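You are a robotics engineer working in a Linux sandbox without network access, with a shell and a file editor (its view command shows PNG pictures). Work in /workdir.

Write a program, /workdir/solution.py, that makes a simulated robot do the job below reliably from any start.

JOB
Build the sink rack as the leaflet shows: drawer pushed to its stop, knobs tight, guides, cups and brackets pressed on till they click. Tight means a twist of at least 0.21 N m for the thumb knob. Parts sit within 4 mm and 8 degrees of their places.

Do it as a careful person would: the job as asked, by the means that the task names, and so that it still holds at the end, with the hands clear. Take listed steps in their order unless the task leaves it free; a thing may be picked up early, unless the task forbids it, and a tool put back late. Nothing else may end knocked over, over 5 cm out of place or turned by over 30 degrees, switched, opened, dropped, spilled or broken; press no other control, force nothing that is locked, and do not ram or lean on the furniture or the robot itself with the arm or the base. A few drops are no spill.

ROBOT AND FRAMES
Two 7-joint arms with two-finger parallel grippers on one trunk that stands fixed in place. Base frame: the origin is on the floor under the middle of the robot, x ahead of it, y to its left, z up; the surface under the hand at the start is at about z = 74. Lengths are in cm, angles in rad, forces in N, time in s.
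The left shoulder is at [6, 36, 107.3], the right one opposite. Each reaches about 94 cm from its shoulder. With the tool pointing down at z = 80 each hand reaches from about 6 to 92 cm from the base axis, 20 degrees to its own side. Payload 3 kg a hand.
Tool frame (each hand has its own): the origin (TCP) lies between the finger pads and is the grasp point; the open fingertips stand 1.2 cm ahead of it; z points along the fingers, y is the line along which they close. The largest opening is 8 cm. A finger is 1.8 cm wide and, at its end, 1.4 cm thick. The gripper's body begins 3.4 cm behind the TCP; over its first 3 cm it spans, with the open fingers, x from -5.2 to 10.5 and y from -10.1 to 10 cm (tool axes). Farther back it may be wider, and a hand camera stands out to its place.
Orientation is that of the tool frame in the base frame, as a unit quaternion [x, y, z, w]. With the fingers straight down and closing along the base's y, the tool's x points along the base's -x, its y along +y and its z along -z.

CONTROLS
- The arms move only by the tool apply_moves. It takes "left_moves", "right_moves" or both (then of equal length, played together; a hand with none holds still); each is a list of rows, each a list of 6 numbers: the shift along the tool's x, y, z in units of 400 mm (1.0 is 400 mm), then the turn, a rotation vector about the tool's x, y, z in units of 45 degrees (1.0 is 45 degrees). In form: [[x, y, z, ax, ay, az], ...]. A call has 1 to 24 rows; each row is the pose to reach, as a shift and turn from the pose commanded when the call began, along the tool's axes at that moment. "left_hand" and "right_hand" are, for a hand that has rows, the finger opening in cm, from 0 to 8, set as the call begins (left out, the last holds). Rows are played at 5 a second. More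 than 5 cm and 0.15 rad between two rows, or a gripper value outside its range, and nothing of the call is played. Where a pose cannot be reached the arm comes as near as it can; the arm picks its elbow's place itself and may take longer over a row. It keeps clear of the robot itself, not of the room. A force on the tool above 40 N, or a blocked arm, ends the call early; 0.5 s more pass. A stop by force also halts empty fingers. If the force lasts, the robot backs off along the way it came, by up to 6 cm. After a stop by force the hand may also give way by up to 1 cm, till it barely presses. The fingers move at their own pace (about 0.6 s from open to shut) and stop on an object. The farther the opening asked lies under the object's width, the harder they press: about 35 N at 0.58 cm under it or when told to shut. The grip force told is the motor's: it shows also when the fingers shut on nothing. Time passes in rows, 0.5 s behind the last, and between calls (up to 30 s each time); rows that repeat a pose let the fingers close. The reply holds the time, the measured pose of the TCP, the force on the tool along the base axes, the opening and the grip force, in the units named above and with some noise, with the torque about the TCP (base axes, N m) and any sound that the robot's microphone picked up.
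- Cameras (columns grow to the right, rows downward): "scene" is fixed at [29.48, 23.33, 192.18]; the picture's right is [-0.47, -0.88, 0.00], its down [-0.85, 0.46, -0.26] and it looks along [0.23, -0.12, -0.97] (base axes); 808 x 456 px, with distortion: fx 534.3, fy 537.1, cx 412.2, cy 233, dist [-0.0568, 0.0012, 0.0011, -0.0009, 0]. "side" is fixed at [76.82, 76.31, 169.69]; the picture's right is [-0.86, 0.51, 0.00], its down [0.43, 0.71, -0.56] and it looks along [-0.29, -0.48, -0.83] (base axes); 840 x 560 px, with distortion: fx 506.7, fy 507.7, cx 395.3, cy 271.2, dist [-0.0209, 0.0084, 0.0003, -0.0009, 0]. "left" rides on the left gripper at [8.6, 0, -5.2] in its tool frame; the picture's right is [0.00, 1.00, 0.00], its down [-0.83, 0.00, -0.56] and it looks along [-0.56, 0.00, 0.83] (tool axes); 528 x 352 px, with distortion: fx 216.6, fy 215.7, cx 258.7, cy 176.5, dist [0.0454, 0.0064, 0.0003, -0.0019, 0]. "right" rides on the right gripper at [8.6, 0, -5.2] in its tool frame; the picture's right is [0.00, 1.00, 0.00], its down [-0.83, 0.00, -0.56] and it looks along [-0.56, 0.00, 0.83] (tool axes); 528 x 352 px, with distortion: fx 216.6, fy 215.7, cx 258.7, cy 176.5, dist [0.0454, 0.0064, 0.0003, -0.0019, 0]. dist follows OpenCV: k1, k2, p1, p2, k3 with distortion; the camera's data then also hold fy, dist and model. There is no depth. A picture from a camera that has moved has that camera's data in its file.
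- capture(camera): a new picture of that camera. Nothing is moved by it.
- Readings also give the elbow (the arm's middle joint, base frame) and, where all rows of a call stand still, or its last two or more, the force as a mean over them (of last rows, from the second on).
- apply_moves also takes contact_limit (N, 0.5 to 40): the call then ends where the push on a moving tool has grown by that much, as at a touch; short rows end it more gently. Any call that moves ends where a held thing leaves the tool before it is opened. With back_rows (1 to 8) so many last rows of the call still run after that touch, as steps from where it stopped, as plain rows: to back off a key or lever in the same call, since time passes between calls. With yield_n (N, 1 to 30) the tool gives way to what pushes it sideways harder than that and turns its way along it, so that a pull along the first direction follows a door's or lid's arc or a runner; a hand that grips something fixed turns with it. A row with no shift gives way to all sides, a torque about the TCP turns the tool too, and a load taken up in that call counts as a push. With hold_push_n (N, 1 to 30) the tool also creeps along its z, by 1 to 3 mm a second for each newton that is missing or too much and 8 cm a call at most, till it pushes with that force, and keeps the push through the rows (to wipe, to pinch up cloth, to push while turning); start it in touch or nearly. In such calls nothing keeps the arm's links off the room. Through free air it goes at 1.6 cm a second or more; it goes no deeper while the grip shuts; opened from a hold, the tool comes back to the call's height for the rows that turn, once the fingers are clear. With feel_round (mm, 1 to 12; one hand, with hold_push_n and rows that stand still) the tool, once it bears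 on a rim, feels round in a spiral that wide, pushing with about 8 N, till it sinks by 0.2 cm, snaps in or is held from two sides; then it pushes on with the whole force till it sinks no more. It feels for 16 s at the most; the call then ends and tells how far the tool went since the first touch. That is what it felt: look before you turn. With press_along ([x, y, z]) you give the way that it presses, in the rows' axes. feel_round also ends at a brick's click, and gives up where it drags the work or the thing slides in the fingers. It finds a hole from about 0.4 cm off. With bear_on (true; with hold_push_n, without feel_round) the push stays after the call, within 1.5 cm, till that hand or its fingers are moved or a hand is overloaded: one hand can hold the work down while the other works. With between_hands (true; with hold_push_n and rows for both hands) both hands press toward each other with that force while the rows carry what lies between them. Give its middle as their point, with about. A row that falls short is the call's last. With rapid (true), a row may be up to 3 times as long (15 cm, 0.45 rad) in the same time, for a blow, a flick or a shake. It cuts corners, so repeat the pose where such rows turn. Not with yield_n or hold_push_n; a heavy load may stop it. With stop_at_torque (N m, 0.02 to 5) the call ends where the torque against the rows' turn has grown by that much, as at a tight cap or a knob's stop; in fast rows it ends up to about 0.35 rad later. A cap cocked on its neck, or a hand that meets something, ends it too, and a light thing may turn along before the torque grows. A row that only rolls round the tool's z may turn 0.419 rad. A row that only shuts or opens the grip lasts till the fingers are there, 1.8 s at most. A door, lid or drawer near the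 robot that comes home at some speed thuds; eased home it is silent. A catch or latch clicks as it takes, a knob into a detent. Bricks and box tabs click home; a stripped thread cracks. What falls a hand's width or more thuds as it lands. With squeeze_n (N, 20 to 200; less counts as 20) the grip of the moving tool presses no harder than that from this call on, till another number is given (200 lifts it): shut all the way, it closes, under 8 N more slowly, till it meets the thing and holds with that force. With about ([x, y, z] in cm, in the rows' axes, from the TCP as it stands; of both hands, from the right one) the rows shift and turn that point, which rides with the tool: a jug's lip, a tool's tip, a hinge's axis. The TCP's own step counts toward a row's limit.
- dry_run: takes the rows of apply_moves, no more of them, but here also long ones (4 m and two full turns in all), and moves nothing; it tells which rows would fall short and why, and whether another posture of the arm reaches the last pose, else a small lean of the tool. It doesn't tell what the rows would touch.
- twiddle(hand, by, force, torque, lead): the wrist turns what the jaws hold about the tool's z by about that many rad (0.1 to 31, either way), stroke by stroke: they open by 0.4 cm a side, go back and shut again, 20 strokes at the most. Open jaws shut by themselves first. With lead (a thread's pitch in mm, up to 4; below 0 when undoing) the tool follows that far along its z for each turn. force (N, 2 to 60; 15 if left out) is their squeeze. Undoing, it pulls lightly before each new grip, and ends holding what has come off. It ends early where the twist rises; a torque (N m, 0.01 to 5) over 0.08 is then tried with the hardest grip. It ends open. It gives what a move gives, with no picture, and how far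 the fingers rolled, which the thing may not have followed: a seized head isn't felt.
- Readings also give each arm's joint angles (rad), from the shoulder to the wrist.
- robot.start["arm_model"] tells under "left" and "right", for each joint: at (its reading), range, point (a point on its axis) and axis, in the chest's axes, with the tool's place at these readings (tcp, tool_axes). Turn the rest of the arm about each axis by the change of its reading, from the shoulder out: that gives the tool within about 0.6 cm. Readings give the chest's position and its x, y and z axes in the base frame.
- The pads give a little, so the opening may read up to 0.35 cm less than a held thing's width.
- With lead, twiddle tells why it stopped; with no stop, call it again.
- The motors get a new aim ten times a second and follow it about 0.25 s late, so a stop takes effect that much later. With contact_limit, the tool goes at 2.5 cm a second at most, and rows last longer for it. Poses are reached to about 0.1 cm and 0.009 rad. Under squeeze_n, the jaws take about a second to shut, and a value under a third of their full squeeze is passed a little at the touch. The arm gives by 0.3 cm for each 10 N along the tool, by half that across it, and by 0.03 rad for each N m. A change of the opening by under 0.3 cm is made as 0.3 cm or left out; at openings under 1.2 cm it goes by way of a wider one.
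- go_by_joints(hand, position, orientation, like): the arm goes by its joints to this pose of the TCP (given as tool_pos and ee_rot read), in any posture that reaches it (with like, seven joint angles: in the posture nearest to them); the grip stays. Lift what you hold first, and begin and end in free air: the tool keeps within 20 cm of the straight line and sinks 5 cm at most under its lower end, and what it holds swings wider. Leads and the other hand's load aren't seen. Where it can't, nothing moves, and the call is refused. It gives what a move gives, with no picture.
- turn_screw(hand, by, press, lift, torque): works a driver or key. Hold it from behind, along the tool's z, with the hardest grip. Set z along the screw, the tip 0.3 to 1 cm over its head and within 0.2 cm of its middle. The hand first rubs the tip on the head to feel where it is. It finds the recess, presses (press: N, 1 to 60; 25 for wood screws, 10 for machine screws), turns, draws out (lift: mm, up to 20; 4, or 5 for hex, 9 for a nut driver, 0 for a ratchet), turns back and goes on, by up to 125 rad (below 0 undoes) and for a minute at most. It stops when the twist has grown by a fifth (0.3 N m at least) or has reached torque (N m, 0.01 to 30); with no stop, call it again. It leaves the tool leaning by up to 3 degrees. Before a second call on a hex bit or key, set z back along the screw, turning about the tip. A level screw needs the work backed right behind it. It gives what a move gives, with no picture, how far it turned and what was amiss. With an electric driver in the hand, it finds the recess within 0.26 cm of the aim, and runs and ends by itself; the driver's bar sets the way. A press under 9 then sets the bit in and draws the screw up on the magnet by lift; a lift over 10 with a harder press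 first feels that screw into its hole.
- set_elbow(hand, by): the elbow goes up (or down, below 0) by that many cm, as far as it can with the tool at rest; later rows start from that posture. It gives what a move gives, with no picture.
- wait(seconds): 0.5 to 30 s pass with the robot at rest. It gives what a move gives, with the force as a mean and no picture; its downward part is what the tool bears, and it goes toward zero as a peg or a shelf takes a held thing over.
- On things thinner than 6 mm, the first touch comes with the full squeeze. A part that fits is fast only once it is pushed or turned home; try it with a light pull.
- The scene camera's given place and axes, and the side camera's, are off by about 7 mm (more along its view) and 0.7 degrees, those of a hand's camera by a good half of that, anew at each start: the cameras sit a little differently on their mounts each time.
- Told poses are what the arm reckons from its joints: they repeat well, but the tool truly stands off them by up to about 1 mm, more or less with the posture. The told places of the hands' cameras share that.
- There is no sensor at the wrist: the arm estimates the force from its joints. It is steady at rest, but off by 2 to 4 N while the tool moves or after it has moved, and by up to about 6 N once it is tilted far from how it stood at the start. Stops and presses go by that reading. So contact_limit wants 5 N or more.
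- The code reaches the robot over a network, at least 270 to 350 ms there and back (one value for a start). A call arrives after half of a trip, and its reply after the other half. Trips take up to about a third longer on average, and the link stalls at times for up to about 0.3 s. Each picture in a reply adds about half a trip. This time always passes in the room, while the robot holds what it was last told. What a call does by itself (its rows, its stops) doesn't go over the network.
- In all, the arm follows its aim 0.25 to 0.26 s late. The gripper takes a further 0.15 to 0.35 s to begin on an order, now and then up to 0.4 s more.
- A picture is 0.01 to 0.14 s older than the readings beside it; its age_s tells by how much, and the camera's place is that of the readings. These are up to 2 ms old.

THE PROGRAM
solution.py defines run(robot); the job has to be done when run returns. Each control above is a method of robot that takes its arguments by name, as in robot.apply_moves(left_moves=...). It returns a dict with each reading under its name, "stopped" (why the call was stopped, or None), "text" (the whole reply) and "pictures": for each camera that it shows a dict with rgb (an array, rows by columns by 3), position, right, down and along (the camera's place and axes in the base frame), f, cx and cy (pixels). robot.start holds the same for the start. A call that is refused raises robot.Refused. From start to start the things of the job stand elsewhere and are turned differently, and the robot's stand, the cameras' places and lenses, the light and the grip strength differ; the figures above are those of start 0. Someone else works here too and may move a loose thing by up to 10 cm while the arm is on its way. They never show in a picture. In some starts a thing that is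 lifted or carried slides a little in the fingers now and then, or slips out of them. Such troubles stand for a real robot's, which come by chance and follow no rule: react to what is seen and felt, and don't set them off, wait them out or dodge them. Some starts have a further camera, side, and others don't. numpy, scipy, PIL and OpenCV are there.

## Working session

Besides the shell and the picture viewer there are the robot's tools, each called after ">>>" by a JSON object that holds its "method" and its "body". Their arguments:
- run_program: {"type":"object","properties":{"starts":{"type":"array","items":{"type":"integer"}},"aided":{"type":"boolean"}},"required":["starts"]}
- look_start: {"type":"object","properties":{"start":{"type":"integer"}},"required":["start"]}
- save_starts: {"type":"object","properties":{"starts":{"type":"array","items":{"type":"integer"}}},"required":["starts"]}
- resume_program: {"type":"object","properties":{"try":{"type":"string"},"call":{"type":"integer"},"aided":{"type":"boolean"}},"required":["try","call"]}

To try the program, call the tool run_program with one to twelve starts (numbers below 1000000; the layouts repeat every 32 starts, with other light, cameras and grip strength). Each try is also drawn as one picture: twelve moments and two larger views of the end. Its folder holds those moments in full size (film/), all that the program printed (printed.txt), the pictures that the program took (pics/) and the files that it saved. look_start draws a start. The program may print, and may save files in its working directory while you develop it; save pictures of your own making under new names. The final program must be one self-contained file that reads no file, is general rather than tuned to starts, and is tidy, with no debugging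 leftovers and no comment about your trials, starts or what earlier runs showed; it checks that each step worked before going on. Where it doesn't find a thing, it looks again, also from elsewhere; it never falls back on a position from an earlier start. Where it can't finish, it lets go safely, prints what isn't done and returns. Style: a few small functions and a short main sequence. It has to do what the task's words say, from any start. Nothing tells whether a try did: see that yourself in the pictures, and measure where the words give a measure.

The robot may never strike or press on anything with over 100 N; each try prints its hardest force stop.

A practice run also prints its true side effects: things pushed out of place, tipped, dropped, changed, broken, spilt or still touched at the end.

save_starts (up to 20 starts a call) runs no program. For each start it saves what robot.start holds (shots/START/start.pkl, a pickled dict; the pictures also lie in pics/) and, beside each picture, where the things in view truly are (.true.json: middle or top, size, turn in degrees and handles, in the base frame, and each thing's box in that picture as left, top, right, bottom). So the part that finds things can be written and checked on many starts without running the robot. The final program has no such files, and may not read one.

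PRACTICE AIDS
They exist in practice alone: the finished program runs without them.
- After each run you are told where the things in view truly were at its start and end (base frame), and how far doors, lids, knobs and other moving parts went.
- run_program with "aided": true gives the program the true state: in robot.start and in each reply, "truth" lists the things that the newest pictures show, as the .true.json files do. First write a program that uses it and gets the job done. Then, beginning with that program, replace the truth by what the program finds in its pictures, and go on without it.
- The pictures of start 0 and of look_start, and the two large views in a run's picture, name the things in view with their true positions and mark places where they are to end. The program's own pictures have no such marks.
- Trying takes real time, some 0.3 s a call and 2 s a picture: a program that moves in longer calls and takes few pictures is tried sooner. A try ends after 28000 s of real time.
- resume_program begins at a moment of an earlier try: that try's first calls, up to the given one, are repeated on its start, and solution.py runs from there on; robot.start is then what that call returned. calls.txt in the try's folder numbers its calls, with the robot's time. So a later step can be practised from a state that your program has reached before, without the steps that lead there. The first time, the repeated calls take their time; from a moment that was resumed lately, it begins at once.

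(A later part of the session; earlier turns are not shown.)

```bash
cd /workdir; cat src/h_fit.py; cat dev/m_try.py dev/hooks.py dev/build.py
```

```text
# ------------------------------------------------------------------ fitting the parts

@dataclass(eq=False)
class Step:
    """One part and its `place` on the base; `carrier` is what it sits on. It goes in by `depth`, has `caught` on something
    if it stops higher than that, is pressed with `force` and comes down `aside` (along its y) from its place."""
    kind: Kind
    carrier: Kind
    place: np.ndarray
    depth: float
    caught: float
    force: float
    aside: float = 0.0


PLATE, UPPER = (shift(0, RACK_MIDDLE, PLATE_TOP + height) for height in (0, POST_LENGTH))
WALLS = raised(UPPER, SHELF_TOP)
STEPS = [Step(GUIDE, BASE, PLATE @ shift(u * GUIDE_SPAN, 0, 0), 0.8, 0.3, 28) for u in SIDES]
STEPS += [Step(DRAWER, BASE, PLATE @ shift(0, 1.14, 0), 2.0, 1.65, 4, -1.0)]
STEPS += [Step(POST, BASE, PLATE @ shift(u, v, 0), 2.6, 2.2, 12) for u, v in STUDS]
STEPS += [Step(SHELF, BASE, UPPER, 1.7, 1.0, 8)]
STEPS += [Step(KNOB, SHELF, UPPER @ shift(u, v, SHELF_FLOOR), 1.35, 0.92, 6) for u, v in STUDS]
STEPS += [Step(BRACKET, SHELF, WALLS @ shift(u * BRACKET_SPAN, -SHELF_WALL, 0) @ turn(Z, 180), 1.3, 0.95, 30, 0.5) for u in SIDES]
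STEPS += [Step(CUP, SHELF, WALLS @ shift(u * CUP_SPAN, SHELF_WALL, 0), 1.3, 0.95, 30, 0.7) for u in SIDES]
STEPS += [Step(ROD, SHELF, WALLS @ shift(0, -SHELF_WALL - 2.75, -1.32), 1.5, 1.15, 6)]
SMALL, CLICKING, TIGHT = (KNOB, BRACKET, CUP, ROD), (GUIDE, BRACKET, CUP), 0.35
SIDELONG, RACK_TOP, ON_STUD = (40, 55, 68, 80), TABLE + 19, np.array([0.15, 0.15, 0.3, 0, 0, 0])


def place_of(shop, step):
    return shop.base.pose @ step.place


def finished(shop):
    """The finished rack, and the things that will still lie round it once the shelf is on."""
    left = [thing for thing in shop.things if not thing.fitted and (thing.kind in SMALL or thing.kind not in COUNTS)]
    return left + [shop.base] + [Thing(step.kind, place_of(shop, step), True) for step in STEPS]


def make_room(shop):
    """Sets aside the small parts that the rack would hem in."""
    for thing in [thing for kind in SMALL for thing in shop.loose(kind) if within(30, shop.base.middle)(thing.middle)]:
        later = [other for other in finished(shop) if other is not thing]
        if best_pick(shop.arms, thing, later)[0] > EASY:
            with allowing_trouble():
                put_down(pick_up(shop, thing, free_up(shop, thing)), later)
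            if shop.holder:
                put_down(shop.holder)


def bring_within_reach(shop):
    """Draws the base nearer if a knob would be beyond the arms' reach."""
    def farthest(base):
        return max(map(shop.reach, carry(base.pose, [(u, v, 0) for u, v in STUDS])))

    for _ in range(3):
        plan = farthest(shop.base) > FULL_REACH + 0.5 and plan_drag(shop, shop.base, lambda goal: farthest(goal) < FULL_REACH)
        if plan:
            drag(shop.base, [], *plan)
            find_rack(shop.handiest_arm(shop.base.middle), BASE)


def find_rack(arm, carrier):
    """Looks for the rack round where it stood, by the newest of its big parts."""
    shop = arm.shop
    part = [thing for thing in shop.things if thing.fitted and thing.kind in FLOORS][-1]
    views = close_views(arm, part, 3, 3, slants=SIDELONG if arm.other.load else SLANTS)
    poses = [shift(x, y, 0) @ part.pose @ turn(Z, yaw) for x in range(-10, 11, 2) for y in range(-10, 11, 2) for yaw in range(-24, 25, 8)]
    stayed = Thing(part.kind, part.pose)
    found = [(1.1 * refit(stayed, views, shop.without(part)), stayed.pose)]
    worth, pose = best_of(found + [likeliest(part.kind, poses, views, [thing for thing in shop.things if not thing.fitted])])
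    DEBUG and print('find rack', len(views), round(found[0][0], 2), round(worth, 2), pose is None or np.round(gap(pose, part.pose), 2))
    if worth > DOUBTFUL:
        shop.move(part, pose)
    if not see_rack(shop, carrier, views) and worth < SURE:
        raise Trouble('the rack is not to be seen where it stood')


def see_rack(shop, carrier, views):
    """Corrects the pose of the rack by what the views show of its base or its shelf. Tells whether they agree with it."""
    part = shop.all(carrier)[0]
    seen = Thing(carrier, part.pose)
    agreement = fit(seen, views, shop.without(part), np.array([0.3, 0.3, 0.08, 0.003, 0.003, 0.015])) if views else 0
    DEBUG and print('  rack', len(views), round(agreement, 2), (twist(inv(part.pose) @ seen.pose) * [1, 1, 1, 57, 57, 57]).round(2))
    if agreement > 0.2:
        shop.move(part, seen.pose)
    return agreement > 0.24


def examine(arm, step, views):
    """Lets the other hand look at the load over the rack and corrects the hold; returns all the views."""
    load = Thing(step.kind, arm.pose @ arm.hold)
    views = views + close_views(arm.other, load, 1 + (step.kind in FLOORS or not views), 1, views, SIDELONG)
    change = see_load(arm, views) if views else 0
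    arm.other.park()
    if change > 0.4 and np.isinf(place_costs(arm, place_of(arm.shop, step))).all():
        raise Trouble(f'the {step.kind.name} has slid in the fingers')
    return views


def line_up(arm, step, same, closely):
    """Brings the load over its place, looking on the way; returns the tool's pose when the load is home. The other hand
    looks too if asked to, if the load hides the rack from this one or if it seems to have slid."""
    def tool(height, aside):
        return place_of(shop, step) @ shift(0, aside, height) @ same @ inv(arm.hold)

    shop, part, hover = arm.shop, arm.shop.all(step.carrier)[0], max(step.depth + 4.5, 12 - step.place[2, 3])
    arm.travel(tool(hover, step.aside))
    views = [capture(arm)]
    in_sight = len(edge_samples(part, views[0], shop.without(part), 1)[0]) > 160
    if closely or not in_sight or strayed(load_seen(arm, views), arm.pose @ arm.hold) > max(0.2, step.kind.shape.radius / 25):
        views = examine(arm, step, views if in_sight else [])
    if views and not see_rack(shop, step.carrier, views):
        find_rack(arm.other if step.kind in FLOORS else arm, step.carrier)
        arm.other.park()
        arm.travel(tool(hover, step.aside))
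        views = [capture(arm)]
    arm.slide(tool(step.depth + 4, step.aside))
    creep(arm, tool(step.depth + 1.0, step.aside), 0.7, 10)
    if in_sight:
        see_rack(shop, step.carrier, views + [capture(arm)])
    creep(arm, tool(step.depth + 0.3, min(0, step.aside)), 0.7, 10)
    DEBUG and capture(arm)
    return tool(0, min(0, step.aside))


def sink(arm, home):
    """Lowers the load till it bears; returns how high over its place it is then."""
    creep(arm, raised(home, -0.2), 0.2, 7)
    DEBUG and print('  height', (arm.pose - home)[:3, 3].round(2))
    return (arm.pose - home)[2, 3]


def between_ribs(arm, home, along):
    """Tries a hook at some places along the wall and leaves it where it sinks deepest."""
    def tried(offset):
        goal = shift(along * offset) @ home
        arm.play(between(arm.pose, raised(arm.pose, 0.35), 0.2) + [raised(goal, 0.75)] * 2)
        return sink(arm, goal) + 0.25 * abs(offset)

    heights, clicks = {0: (arm.pose - home)[2, 3]}, arm.shop.clicks
    for offset in (0.17, -0.17, 0.34, -0.34):
        if arm.shop.clicks == clicks and (len(heights) < 3 or heights[0] > min(heights.values()) - 1e-6 > heights[offset / 2] - 0.12):
            heights[offset] = tried(offset)
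    if arm.shop.clicks == clicks:
        tried(min(heights, key=heights.get))


def lower(arm, step, home):
    """Lowers the load, feels for the way in where it catches, and presses it home. Tells whether it went in."""
    def height():
        return (arm.pose - home)[2, 3]

    def clicked():
        return step.kind in CLICKING and arm.shop.clicks > clicks

    clicks = arm.shop.clicks
    if sink(arm, home) > step.caught and not clicked():
        press(arm, max(10, step.force / 2), rows=4, feel_round=4)
        home = raised(arm.pose, -height())
    if clicked() or height() > step.caught or step.kind is KNOB:
        return clicked() or height() < step.caught
    if step.kind in (BRACKET, CUP):
        between_ribs(arm, home, place_of(arm.shop, step)[:3, 0])
    for force in (step.force / 2, step.force) if step.kind in CLICKING else (step.force,):
        if not clicked():
            press(arm, force)
    DEBUG and print('  height', (arm.pose - home)[:3, 3].round(2))
    return clicked() or height() < (0.15 if step.kind in CLICKING else 0.35)


def seat(arm, step, same):
    """Puts the load into its place."""
    for attempt in range(3):
        if lower(arm, step, line_up(arm, step, same, attempt > 0 or step.kind is SHELF)):
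            DEBUG and capture(arm)
            return
        DEBUG and capture(arm)
        arm.slide(raised(arm.pose, step.depth + 1), 0.5)
    put_down(arm)
    raise Trouble(f'the {step.kind.name} does not go into its place')


def press_home(shop, thing):
    """Presses a part that is in its place down with the shut fingers."""
    grips = [replace(pin, cost=pin.cost + abs(aside)) for aside in (0, 0.7, -0.7) for pin in pins(thing, carry(thing.pose, aside * X))]
    cost, arm, pin = best_pick(shop.arms, thing, shop.things, grips=grips)
    DEBUG and print('press home', thing.kind.name, arm.side, round(cost, 1), pin.pose[:3, 3].round(1))
    if np.isfinite(cost):
        arm.travel(backed(thing.pose @ pin.pose, 6), 0)
        if bear_on(arm, thing.pose @ pin.pose):
            press(arm, 30)
        DEBUG and capture(arm)
        arm.withdraw(6)


def secure(shop, newest=None):
    """Presses the parts that click, the newest first, till as many are heard to be home. Tells whether they are."""
    parts = [thing for thing in shop.things if thing.kind in CLICKING and (thing.fitted or thing is newest)]
    for thing in reversed(parts):
        if shop.clicks - shop.pops < len(parts):
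            with allowing_trouble():
                press_home(shop, thing)
    return shop.clicks - shop.pops >= len(parts)


def push_in(shop, drawer, place):
    """Pushes the drawer to its stop, with the shut fingers against the inside of its back wall."""
    tip, room = np.array([0, 4.6, 4.2]), 0.75
    grips = [grip for lean in (0, 0.15, 0.3) for grip in pinch(tip, unit(lean * Y - Z), X, 0, cost=3 * lean, play=0, give=0.15)]
    cost, arm, grip = best_pick(shop.arms, drawer, shop.things, grips=grips)
    DEBUG and print('push in', arm.side, round(cost, 1), carry(inv(place), drawer.pose[:3, 3]).round(2))
    if np.isinf(cost):
        raise Trouble('no hand can push the drawer in')
    way = place[:3, 1]
    arm.travel(raised(drawer.pose @ grip.pose, 4), 0)
    if creep(arm, drawer.pose @ grip.pose):
        creep(arm, shift(way * (room + 0.3)) @ place @ grip.pose, 0.15, 8)
        DEBUG and capture(arm)
        arm.slide(shift(-way * room) @ arm.pose, 0.4)
    arm.slide(raised(arm.pose, 6), 1.5)


def tighten(arm, step):
    """Screws down the knob that the hand holds on its stud. Tells whether it is tight."""
    shop, knob = arm.shop, arm.load
    knob.pose, knob.fitted, arm.load = place_of(shop, step), True, None
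    shop.things.append(knob)
    for angle in (3.1, 10, 12, 12, 12, 12):
        reply = shop.call('twiddle', hand=arm.side, by=angle, force=20, torque=TIGHT, lead=0.3)
        DEBUG and print('  twiddle', brief(reply), arm.reading('ft_torque'), arm.reading('wrist_force'), arm.width, arm.joints.round(2))
        if reply['stopped']:
            break
        see_rack(shop, SHELF, [capture(arm)])
        DEBUG and print('  knob', carry(inv(knob.pose), arm.pose[:3, 3]).round(2))
        arm.slide(frame(carry(knob.pose, (0, 0, 2.7 + FINGERTIP)), -Z, arm.pose[:3, 1]), 0.4)
    return 'torque asked for' in (reply['stopped'] or '')


def knob_on_stud(shop, step):
    """The knob that is seen to stand on the stud of that step, or None."""
    place = place_of(shop, step)
    for knob in shop.all(KNOB):
        if gap(knob.pose, place)[0] < 1.1 and KNOB.angle(knob.pose, place) < 15:
            knob.pose, knob.fitted = raised(place, 0.35), True
            worth = merit(knob, close_views(shop.handiest_arm(knob.middle), knob, 3), shop.without(knob), ON_STUD)
            DEBUG and print('on stud', round(worth, 2), carry(inv(place), knob.pose[:3, 3]).round(2))
            if worth > DOUBTFUL:
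                return knob
            shop.forget(knob)
            raise Trouble('the knob has come off its stud')
    return None


def grasp_in_place(shop, thing):
    """Closes a hand on a part of the rack as for fitting it; returns the arm."""
    cost, arm, grip = best_pick(shop.arms, thing, shop.things, grips=[grip for grip in thing.kind.grips if grip.fits])
    if np.isinf(cost):
        raise Trouble(f'no hand can get at the {thing.kind.name}')
    arm.travel(backed(thing.pose @ grip.pose, 6), WIDEST)
    clasp(arm, thing, grip)
    shop.things.remove(thing)
    return arm


def sits_right(arm, step, thing, same):
    """Whether the pictures show the part in its place; corrects its pose."""
    shop, views = arm.shop, [capture(arm)]
    for count in (1, 2):
        views += close_views(arm, thing, count, had=views)
        see_rack(shop, step.carrier, views)
        home = Thing(step.kind, place_of(shop, step) @ same)
        thing.pose = home.pose
        worth = merit(thing, views, shop.without(thing))
        distance, angle = np.linalg.norm(thing.middle - home.middle), step.kind.angle(thing.pose, home.pose)
        DEBUG and print('check', step.kind.name, round(worth, 2), shop.clicks, (twist(inv(home.pose) @ thing.pose) * [1, 1, 1, 57, 57, 57]).round(2), round(distance, 2), round(angle, 1))
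        if worth > DOUBTFUL and distance < 0.35 and angle < 7:
            return True
    return False


def finish(arm, step, same, clicks):
    """Takes the hand off the part that it has seated and does what is left to do. Tells whether the part is then in:
    whether it has clicked, is tight or is seen in its place."""
    shop, thing = arm.shop, arm.load
    tight = tighten(arm, step) if step.kind is KNOB else let_go(arm)
    with allowing_trouble():
        arm.withdraw(6)
    latched = secure(shop, thing)
    if step.kind in CLICKING:
        DEBUG and sits_right(arm, step, thing, same)
        return latched or shop.clicks > clicks
    if step.kind is DRAWER:
        push_in(shop, thing, place_of(shop, step))
    DEBUG and tight and sits_right(arm, step, thing, same)
    return tight if step.kind is KNOB else sits_right(arm, step, thing, same)


def mount(shop, step):
    """Fetches the part of that step and fits it. A knob that is already on its stud is only screwed on further."""
    if shop.missing(step.kind) and (step.kind in shop.last_seen or not shop.loose(step.kind)) and not shop.holder:
        look_again(shop, step.kind)
    clicks = shop.clicks
    if knob := step.kind is KNOB and not shop.holder and knob_on_stud(shop, step):
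        arm, same = grasp_in_place(shop, knob), SAME
    elif shop.loose(step.kind) or shop.holder:
        arm, same = fetch(shop, step.kind, place_of(shop, step))
        clicks = shop.clicks
        seat(arm, step, same)
    else:
        raise Trouble(f'a {step.kind.name} is nowhere to be seen')
    thing = arm.load
    if not finish(arm, step, same, clicks):
        raise Trouble(f'the {step.kind.name} does not sit right')
    thing.pose, thing.fitted = place_of(shop, step) @ same, True


# ------------------------------------------------------------------ the job

@contextlib.contextmanager
def allowing_trouble():
    try:
        yield
    except Trouble as trouble:
        print(trouble)


def recover(shop, step):
    """Finds the rack again after a setback, with the hands higher than it is, as it may have been pushed."""
    ground, shop.ground = shop.ground, np.maximum(shop.ground, RACK_TOP)
    with allowing_trouble():
        find_rack(shop.holder.other if shop.holder else shop.handiest_arm(shop.base.middle), step.carrier)
    shop.ground = ground


def persist(shop, step):
    """Does the step, trying again where something goes wrong. Tells whether it is done."""
    for shop.setbacks in range(8):
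        with allowing_trouble():
            if shop.setbacks:
                recover(shop, step)
            if shop.holder and shop.holder.load.kind is not step.kind:
                put_down(shop.holder, finished(shop))
            if step.carrier is BASE and not shop.holder:
                make_room(shop)
            if step.kind in (GUIDE, DRAWER) and not shop.holder:
                bring_within_reach(shop)
            mount(shop, step)
            return True
    return False


def stand_clear(shop):
    """Lays down what is still held and takes both hands away from the rack."""
    if shop.holder:
        with allowing_trouble():
            put_down(shop.holder)
    for arm in shop.arms:
        with allowing_trouble():
            arm.park()


def run(robot):
    shop, steps = Shop(robot), list(STEPS)
    with allowing_trouble():
        take_stock(shop)
        while steps and persist(shop, steps[0]):
            steps.pop(0)
    undone = [step.kind.name for step in steps] + ([] if secure(shop) else ['a part that came off its catch'])
    stand_clear(shop)
    print('Not fitted: ' + ', '.join(undone) if undone else 'The rack is built.')
def run(robot):
    import resource
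    shop,name=restore(robot); t=time.process_time(); failed=[]
    try:
        if name is None: take_stock(shop); name='0'
        for k in range(int(name),17):
            checkpoint(shop,k)
            try: ok=persist(shop,STEPS[k])
            except Exception: ok=False; say(traceback.format_exc()[-700:])
            if not ok:
                failed.append(k)
                if k<8 or len(failed)>1: break
            if shop.readings['clock']>LIMIT: failed.append('time'); break
        checkpoint(shop,k+1); say('secure',secure(shop),shop.clicks,shop.pops)
        stand_clear(shop)
    except Exception: say(traceback.format_exc())
    snapshot(shop); say('failed',failed,'cpu',round(time.process_time()-t),'MB',resource.getrusage(0).ru_maxrss//1000)
LIMIT=4200
import os,pickle,time,builtins,traceback
START=int(os.getcwd().split('start')[-1]) if 'start' in os.getcwd() else -1
_log=open('log.txt','w'); _states=[]; _shop=[]
DEBUG=1
KINDS={k:v for k,v in list(globals().items()) if isinstance(v,Kind)}; KNAME={v:k for k,v in KINDS.items()}
def print(*a):
    t=_shop[0].readings['clock'] if _shop else 0
    builtins.print('%4.0f'%t,*a,file=_log,flush=True)
def say(*a): print(*a); builtins.print(*a)
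def state_of(shop):
    pack=lambda t:(KNAME[t.kind],t.pose.copy(),t.fitted)
    return dict(clock=shop.readings['clock'],calls=shop.ncalls,things=[pack(t) for t in shop.things],
      arms={a.side:dict(pose=a.pose,width=a.width,fix=a.camera_fix,hold=a.hold,load=a.load and pack(a.load),joints=a.joints) for a in shop.arms})
_init,_call,_capture=Shop.__init__,Shop.call,capture
def _i(self,robot): _init(self,robot); self.ncalls=0; _shop[:]=[self]
def _c(self,name,**kw):
    self.ncalls+=1
    try: r=_call(self,name,**kw)
    finally:
        R=self.readings
        with open('trace.txt','a') as f:
            for s in ('left','right'):
                if s+'_moves' in kw or kw.get('hand')==s: builtins.print(self.ncalls,round(R['clock'],1),name,s,len(kw.get(s+'_moves',())),R[s+'_tool_pos'],R[s+'_ee_rot'],R[s+'_joint angles'],R[s+'_wrist_force'],R[s+'_width'],file=f)
    for l in r.get('text','').split('\n'):
        if 'heard' in l: print('SOUND',l[:100])
    if r.get('stopped') and ('contact_limit' not in kw or 'left the' in r['stopped']): print('STOP',self.ncalls,r['stopped'][:150])
    return r
Shop.__init__,Shop.call=_i,_c; Shop.KEEP=('clicks','pops')
def capture(arm):
    v=_capture(arm); s=state_of(arm.shop); s['side']=arm.side; _states.append(s); v.number=arm.shop.ncalls
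    with open('states.pkl','ab') as f: pickle.dump(s,f)
    return v
def snapshot(shop,name='end'):
    s=state_of(shop); s.update(table=None if shop.table is None else shop.table.astype(np.float16),ground=shop.ground.astype(np.float16)); pickle.dump(s,open(name+'.pkl','wb'))
def checkpoint(shop,name):
    if not any(a.load for a in shop.arms) or 1:
        shop.call('wait',seconds=0.5)
    d=dict(state_of(shop),table=None if shop.table is None else shop.table.astype(np.float16),ground=shop.ground.astype(np.float16),fitted=[t.fitted for t in shop.things],
           start={k:v for k,v in shop.first.items() if k!='pictures'},grips={a.side:a.load and vars(a.grip) for a in shop.arms},
           extra={k:getattr(shop,k) for k in getattr(shop,'KEEP',())})
    pickle.dump(d,open('cp_%s.pkl'%name,'wb')); print('CHECKPOINT',name,shop.ncalls)
def restore(robot):
    import json
    if 'arm_model' in robot.start and robot.start['clock']<1: shop=Shop(robot); shop.first=robot.start; return shop,None
    import glob
    cps=[(f,pickle.load(open(f,'rb'))) for f in glob.glob('/workdir/runs/*_start%d/cp_*.pkl'%START)]
    f,d=min(cps,key=lambda c:abs(c[1]['clock']-robot.start['clock'])+np.abs(c[1]['arms']['left']['joints']-robot.start['left_joint angles']).sum()*20+np.abs(c[1]['arms']['right']['joints']-robot.start['right_joint angles']).sum()*20)
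    class R: start=d['start']
    shop=Shop(R); shop.robot=robot; shop.first=d['start']; shop.readings.update(robot.start); shop.ncalls=d['calls']
    mk=lambda p:Thing(KINDS[p[0]],p[1])
    shop.things=[mk(p) for p in d['things']]
    for t,k in zip(shop.things,d['fitted']): t.fitted=k
    for a in shop.arms:
        s=d['arms'][a.side]; a.camera_fix,a.hold=s['fix'],s['hold']
        if s['load']: a.load=mk(s['load']); a.grip=Grip(**d['grips'][a.side])
    shop.table,shop.ground,shop.known=d['table'] if d['table'].dtype!=np.uint8 else d['table']*20.-10,d['ground'].astype(np.float32),True
    shop.__dict__.update(d.get('extra',{}))
    say('resumed',f,d['clock'],robot.start['clock']); return shop,f.split('cp_')[-1][:-4]

def brief(reply):
    return ' | '.join(l for l in reply['text'].split('\n') if not l.startswith(('left_','right_','chest','clock')) and 'joints allow' not in l).replace('; the commanded pose is now the measured one','')

def borrow(robot):
    """the map of an earlier try of this start, to skip the stock taking"""
    import glob
    f=sorted(glob.glob('/workdir/runs/*_start%d/cp_0.pkl'%START))
    f=[x for x in f if os.path.dirname(x)!=os.getcwd()][-1]; d=pickle.load(open(f,'rb')); shop=Shop(robot); shop.first=robot.start
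    shop.things=[Thing(KINDS[p[0]],p[1],p[2]) for p in d['things']]
    for a in shop.arms: a.camera_fix=d['arms'][a.side]['fix']
    shop.table,shop.ground,shop.known=d['table'] if d['table'].dtype!=np.uint8 else d['table']*20.-10,d['ground'].astype(np.float32),True
    return shop
import glob,sys
parts=[open(f).read() for f in sorted(glob.glob('/workdir/src/[a-z]_*.py'))]
for f in sys.argv[1:]: parts.append('\n\n'+open(f).read())
open('/workdir/solution.py','w').write(''.join(parts))
compile(''.join(parts),'s','exec'); print(''.join(parts).count('\n'),'lines')
```

```bash
cd /workdir/dev; cat sim.py mc.py ed.py lib.py plan.py names.py rs.py
```

```text
"""plays the planner on saved maps, with the motions faked"""
from plan import *
import lib; g=vars(lib); LOG=[]
def f_scrut(shop,thing): return []
def f_pick(shop,thing,views,to_go=0):
    cost,arm,grip=best_pick(shop.arms,thing,shop.things,to_go)
    if np.isinf(cost): raise Trouble('NO WAY %s %s'%(thing.kind.name,thing.middle.round(1)))
    if grip.cost>4.5 or cost>14: LOG.append('%s%s w%.1f c%.0f/%.0f'%(thing.kind.name,thing.middle[:2].round(),grip.width,grip.cost,cost))
    shop.things.remove(thing); arm.load,arm.grip,arm.hold=thing,grip,inv(grip.pose); return arm
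def f_draw(thing,views,arm,pin,way):
    LOG.append('DRAG %s%s by %s'%(thing.kind.name,thing.middle[:2].round(),way[:2].round())); arm.shop.move(thing,laid_flat(Thing(thing.kind,shift(way)@thing.pose),arm.shop.without(thing))[0].pose)
_goal=[None]
def f_travel(self,goal,*a): _goal[0]=goal
def f_creep(arm,goal,*a): return False
def f_let(arm):
    t,arm.load=arm.load,None; m=t.middle; t.pose=raised(_goal[0],-2.5)@arm.hold; arm.shop.things.append(t); LOG.append('aside %s%s>%s'%(t.kind.name,m[:2].round(),t.middle[:2].round()))
def f_mount(shop,step):
    place=place_of(shop,step)
    if not shop.loose(step.kind): LOG.append('-'+step.kind.name); shop.things.append(Thing(step.kind,place,True)); return
    tg=costs_to_go(shop,step.kind,place,shop.things)
    if np.isinf(tg).all(): raise Trouble('NOPLACE')
    arm=take(shop,shop.loose(step.kind),tg); t,arm.load=arm.load,None; t.pose,t.fitted=place,True; shop.things.append(t)
Arm.travel=f_travel; Arm.withdraw=lambda *a:None
g.update(scrutinise=f_scrut,pick_up=f_pick,drag=f_draw,creep=f_creep,let_go=f_let,mount=f_mount,find_rack=lambda *a:None,recover=lambda *a:None,print=lambda *a:LOG.append('!'+str(a[0])) if '!'+str(a[0]) not in LOG else None)
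def go(s,f):
    shop=shop_of(f); LOG.clear(); t=time.process_time()
    for x in list(shop.things):
        if x.middle[0]>105: shop.things.remove(x)
        elif x.kind in COUNTS and not x.fitted:
            fl,a=laid_flat(x,shop.without(x))
            if a<6 and abs(fl.middle[2]-x.middle[2])<.3: x.pose=fl.pose
    for k,step in enumerate(STEPS):
        if not persist(shop,step):
            LOG.append('FAILED %d'%k); [shop.things.remove(x) for x in shop.loose(step.kind)[:1]]; shop.things.append(Thing(step.kind,place_of(shop,step),True))
    print(s,'(%.0fs)'%(time.process_time()-t),'; '.join(LOG).replace('.]',']').replace('. ',' ').replace('[ ','['),flush=True)
if __name__=='__main__':
    M=maps()
    for s in ([int(a) for a in sys.argv[1:]] or M): go(s,M[s])
"""how many things dropped near the rack the planner can take"""
from plan import *
from top import topview
rng=np.random.default_rng(int(sys.argv[3]) if len(sys.argv)>3 else 0)
kind=globals()[sys.argv[1].upper()]; N=int(sys.argv[2]); M=maps()
upto={GUIDE:1,POST:5,KNOB:10,BRACKET:13,CUP:15,ROD:16}[kind]
res=[]; ims=[]
for n in range(N):
    s=rng.choice(list(M)); shop=shop_of(M[s]); shop.things=[t for t in shop.things if t.kind not in COUNTS or t.kind is BASE]
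    shop.things+=[Thing(st.kind,place_of(shop,st),True) for st in STEPS[:upto]]
    while 1:
        uv=rng.uniform((-18,-14),(18,14)); top=rng.random()<.15
        spot=carry(shop.base.pose,np.r_[uv,17 if top else 1.5]); fl=floor_at(shop.things,spot)
        if top and fl<80: continue
        poses=resting(kind,[kind.rests[0] if kind is not POST and rng.random()<.6 else kind.rests[rng.integers(len(kind.rests))] if kind is not POST else kind.rests[1]],kind.shape.middle,spot,fl)
        t=Thing(kind,poses[rng.integers(len(poses))]); t.pose=level(kind,t.pose); P=carry(t.pose,kind.shape.points)
        if min(o.kind.shape.depth(carry(inv(o.pose),P)).min() for o in shop.things)>-0.03 and not (shop.all(DRAWER) and fl>74.5 and fl<80 and abs(uv[0])<8.3 and abs(uv[1])<6.5) and not (74.5<fl<80 and upto>7 and rng.random()<.8): break
    shop.things.append(t); c=ease(shop,t); how='grip' if c<np.inf else 'drag' if way_out(shop,t) else 'NO'
    res.append(how)
    if how=='NO':
        print(s,uv.round(1),round(fl,1),'pins',np.isfinite(weigh_grips(shop.arms,t,pins(t,t.middle),shop.things)[1]).sum(),flush=True)
        ims.append(label(topview(shop,shop.base.middle,26,260),'%d'%s))
print(kind.name,{k:res.count(k) for k in set(res)}); ims and save(ims[:15],5,'mc_'+kind.name)
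def sub(f,a,b,n=1):
    f='/workdir/src/'+f if '/' not in f else f
    s=open(f).read(); assert a in s,(f,a); open(f,'w').write(s.replace(a,b,n))
def cut(f,a,b,new):
    """replace from marker a up to (not including) marker b"""
    f='/workdir/src/'+f if '/' not in f else f
    s=open(f).read(); i=s.index(a); j=s.index(b,i+1) if b else len(s); open(f,'w').write(s[:i]+new+s[j:])
"""loads the src modules into one namespace"""
import glob as _g
for _f in sorted(_g.glob('/workdir/src/[a-z]_*.py')): exec(compile(open(_f).read(),_f,'exec'),globals())
np.set_printoptions(precision=2,suppress=True,linewidth=200)
"""offline planner statistics from cp_0 maps"""
from off import *
import sys,lib
def shop_of(f):
    d=pickle.load(open(f,'rb'))
    class R: start=d['start']
    shop=Shop(R); shop.things=[Thing(globals()[p[0]],p[1].copy(),p[2]) for p in d['things']]; shop.known=True
    shop.table=d['table'] if d['table'].dtype!=np.uint8 else d['table']*20.-10; shop.ground=d['ground'].astype(np.float32)
    return shop
def maps():
    m={}
    for f in sorted(glob.glob('/workdir/runs/*/cp_0.pkl')): m[int(f.split('start')[1].split('/')[0])%32]=f
    return dict(sorted(m.items()))
def play(s,f):
    shop=shop_of(f); out=[]; first=shop_of(f)
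    for k,step in enumerate(STEPS):
        place=place_of(shop,step); tg=costs_to_go(shop,step.kind,place)
        if not shop.loose(step.kind): out.append('%d %s MISSING'%(k,step.kind.name)); shop.things.append(Thing(step.kind,place,True)); continue
        c,thing,arm,grip=best_pick(shop,shop.loose(step.kind),tg)
        if not np.isfinite(tg).any(): out.append('%d %s NOPLACE'%(k,step.kind.name))
        elif c>14:
            t0=min(first.all(step.kind),key=lambda t:np.linalg.norm(t.middle-thing.middle)); c0=best_pick(first,[t0],tg)[0]
            out.append('%d %s %s %.0f (at start %.0f)'%(k,step.kind.name,thing.middle.round(1),c,c0))
        thing.pose=place; thing.fitted=True
    print(s,shop.all(BASE)[0].middle[:2].round(),'; '.join(out),flush=True)
if __name__=='__main__':
    M=maps()
    for s in ([int(a) for a in sys.argv[1:]] or M): play(s,M[s])
"""undefined global names and unknown attributes in solution.py"""
import ast,builtins,re,sys,symtable
src=open('/workdir/solution.py').read(); top=symtable.symtable(src,'s','exec')
G={s.get_name() for s in top.get_symbols() if s.is_assigned() or s.is_imported() or s.is_namespace()}; used=set()
def walk(t):
    for s in t.get_symbols():
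        if s.is_referenced() and (s.is_global() or t is top):
            used.add(s.get_name())
            if s.get_name() not in G and not hasattr(builtins,s.get_name()): print('undefined',s.get_name(),'in',t.get_name())
    for c in t.get_children(): walk(c)
walk(top); print('unused',sorted(G-used))
tree=ast.parse(src); defs={}
for n in ast.walk(tree):
    if isinstance(n,ast.FunctionDef): defs.setdefault(n.name,[]).append(n)
attrs=set(defs)|{n.attr for n in ast.walk(tree) if isinstance(n,ast.Attribute) and isinstance(n.ctx,ast.Store)}|{n.target.id for n in ast.walk(tree) if isinstance(n,ast.AnnAssign)}
for n in ast.walk(tree):
    if isinstance(n,ast.Attribute) and isinstance(n.value,ast.Name) and n.value.id in('shop','arm','giver','taker','step','thing','grip','view','kind','relief') and n.attr not in attrs: print('attr',n.value.id,n.attr,n.lineno)
    if isinstance(n,ast.Call) and isinstance(n.func,ast.Name) and len(defs.get(n.func.id,[]))==1 and not any(isinstance(a,ast.Starred) for a in n.args):
        a=defs[n.func.id][0].args; k=len(n.args)+len(n.keywords)
        if k<len(a.args)-len(a.defaults) or (k>len(a.args) and not a.vararg and not a.kwarg): print('args',n.func.id,n.lineno)
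"""a Shop as it was at a picture of a run"""
from plan import *
def shop_at(run,start,t):
    r=Run(run,start); i=max(k for k,c in enumerate(r.clocks) if c<=t+0.6); st=r.states[i]
    shop=shop_of(r.dir+'/cp_0.pkl'); shop.things=r.things(i)
    for a in shop.arms:
        d=st['arms'][a.side]; R=shop.readings
        R[a.side+'_tool_pos'],R[a.side+'_ee_rot'],R[a.side+'_joint angles'],R[a.side+'_width']=d['pose'][:3,3],Rotation.from_matrix(d['pose'][:3,:3]).as_quat(),d['joints'],d['width']
        a.hold,a.camera_fix,a.load=d['hold'],d['fix'],d['load'] and r.thing(d['load'])
        if a.load: a.grip=min(a.load.kind.grips,key=lambda g:np.abs(g.pose-inv(a.hold)).sum())
    return shop,r
```

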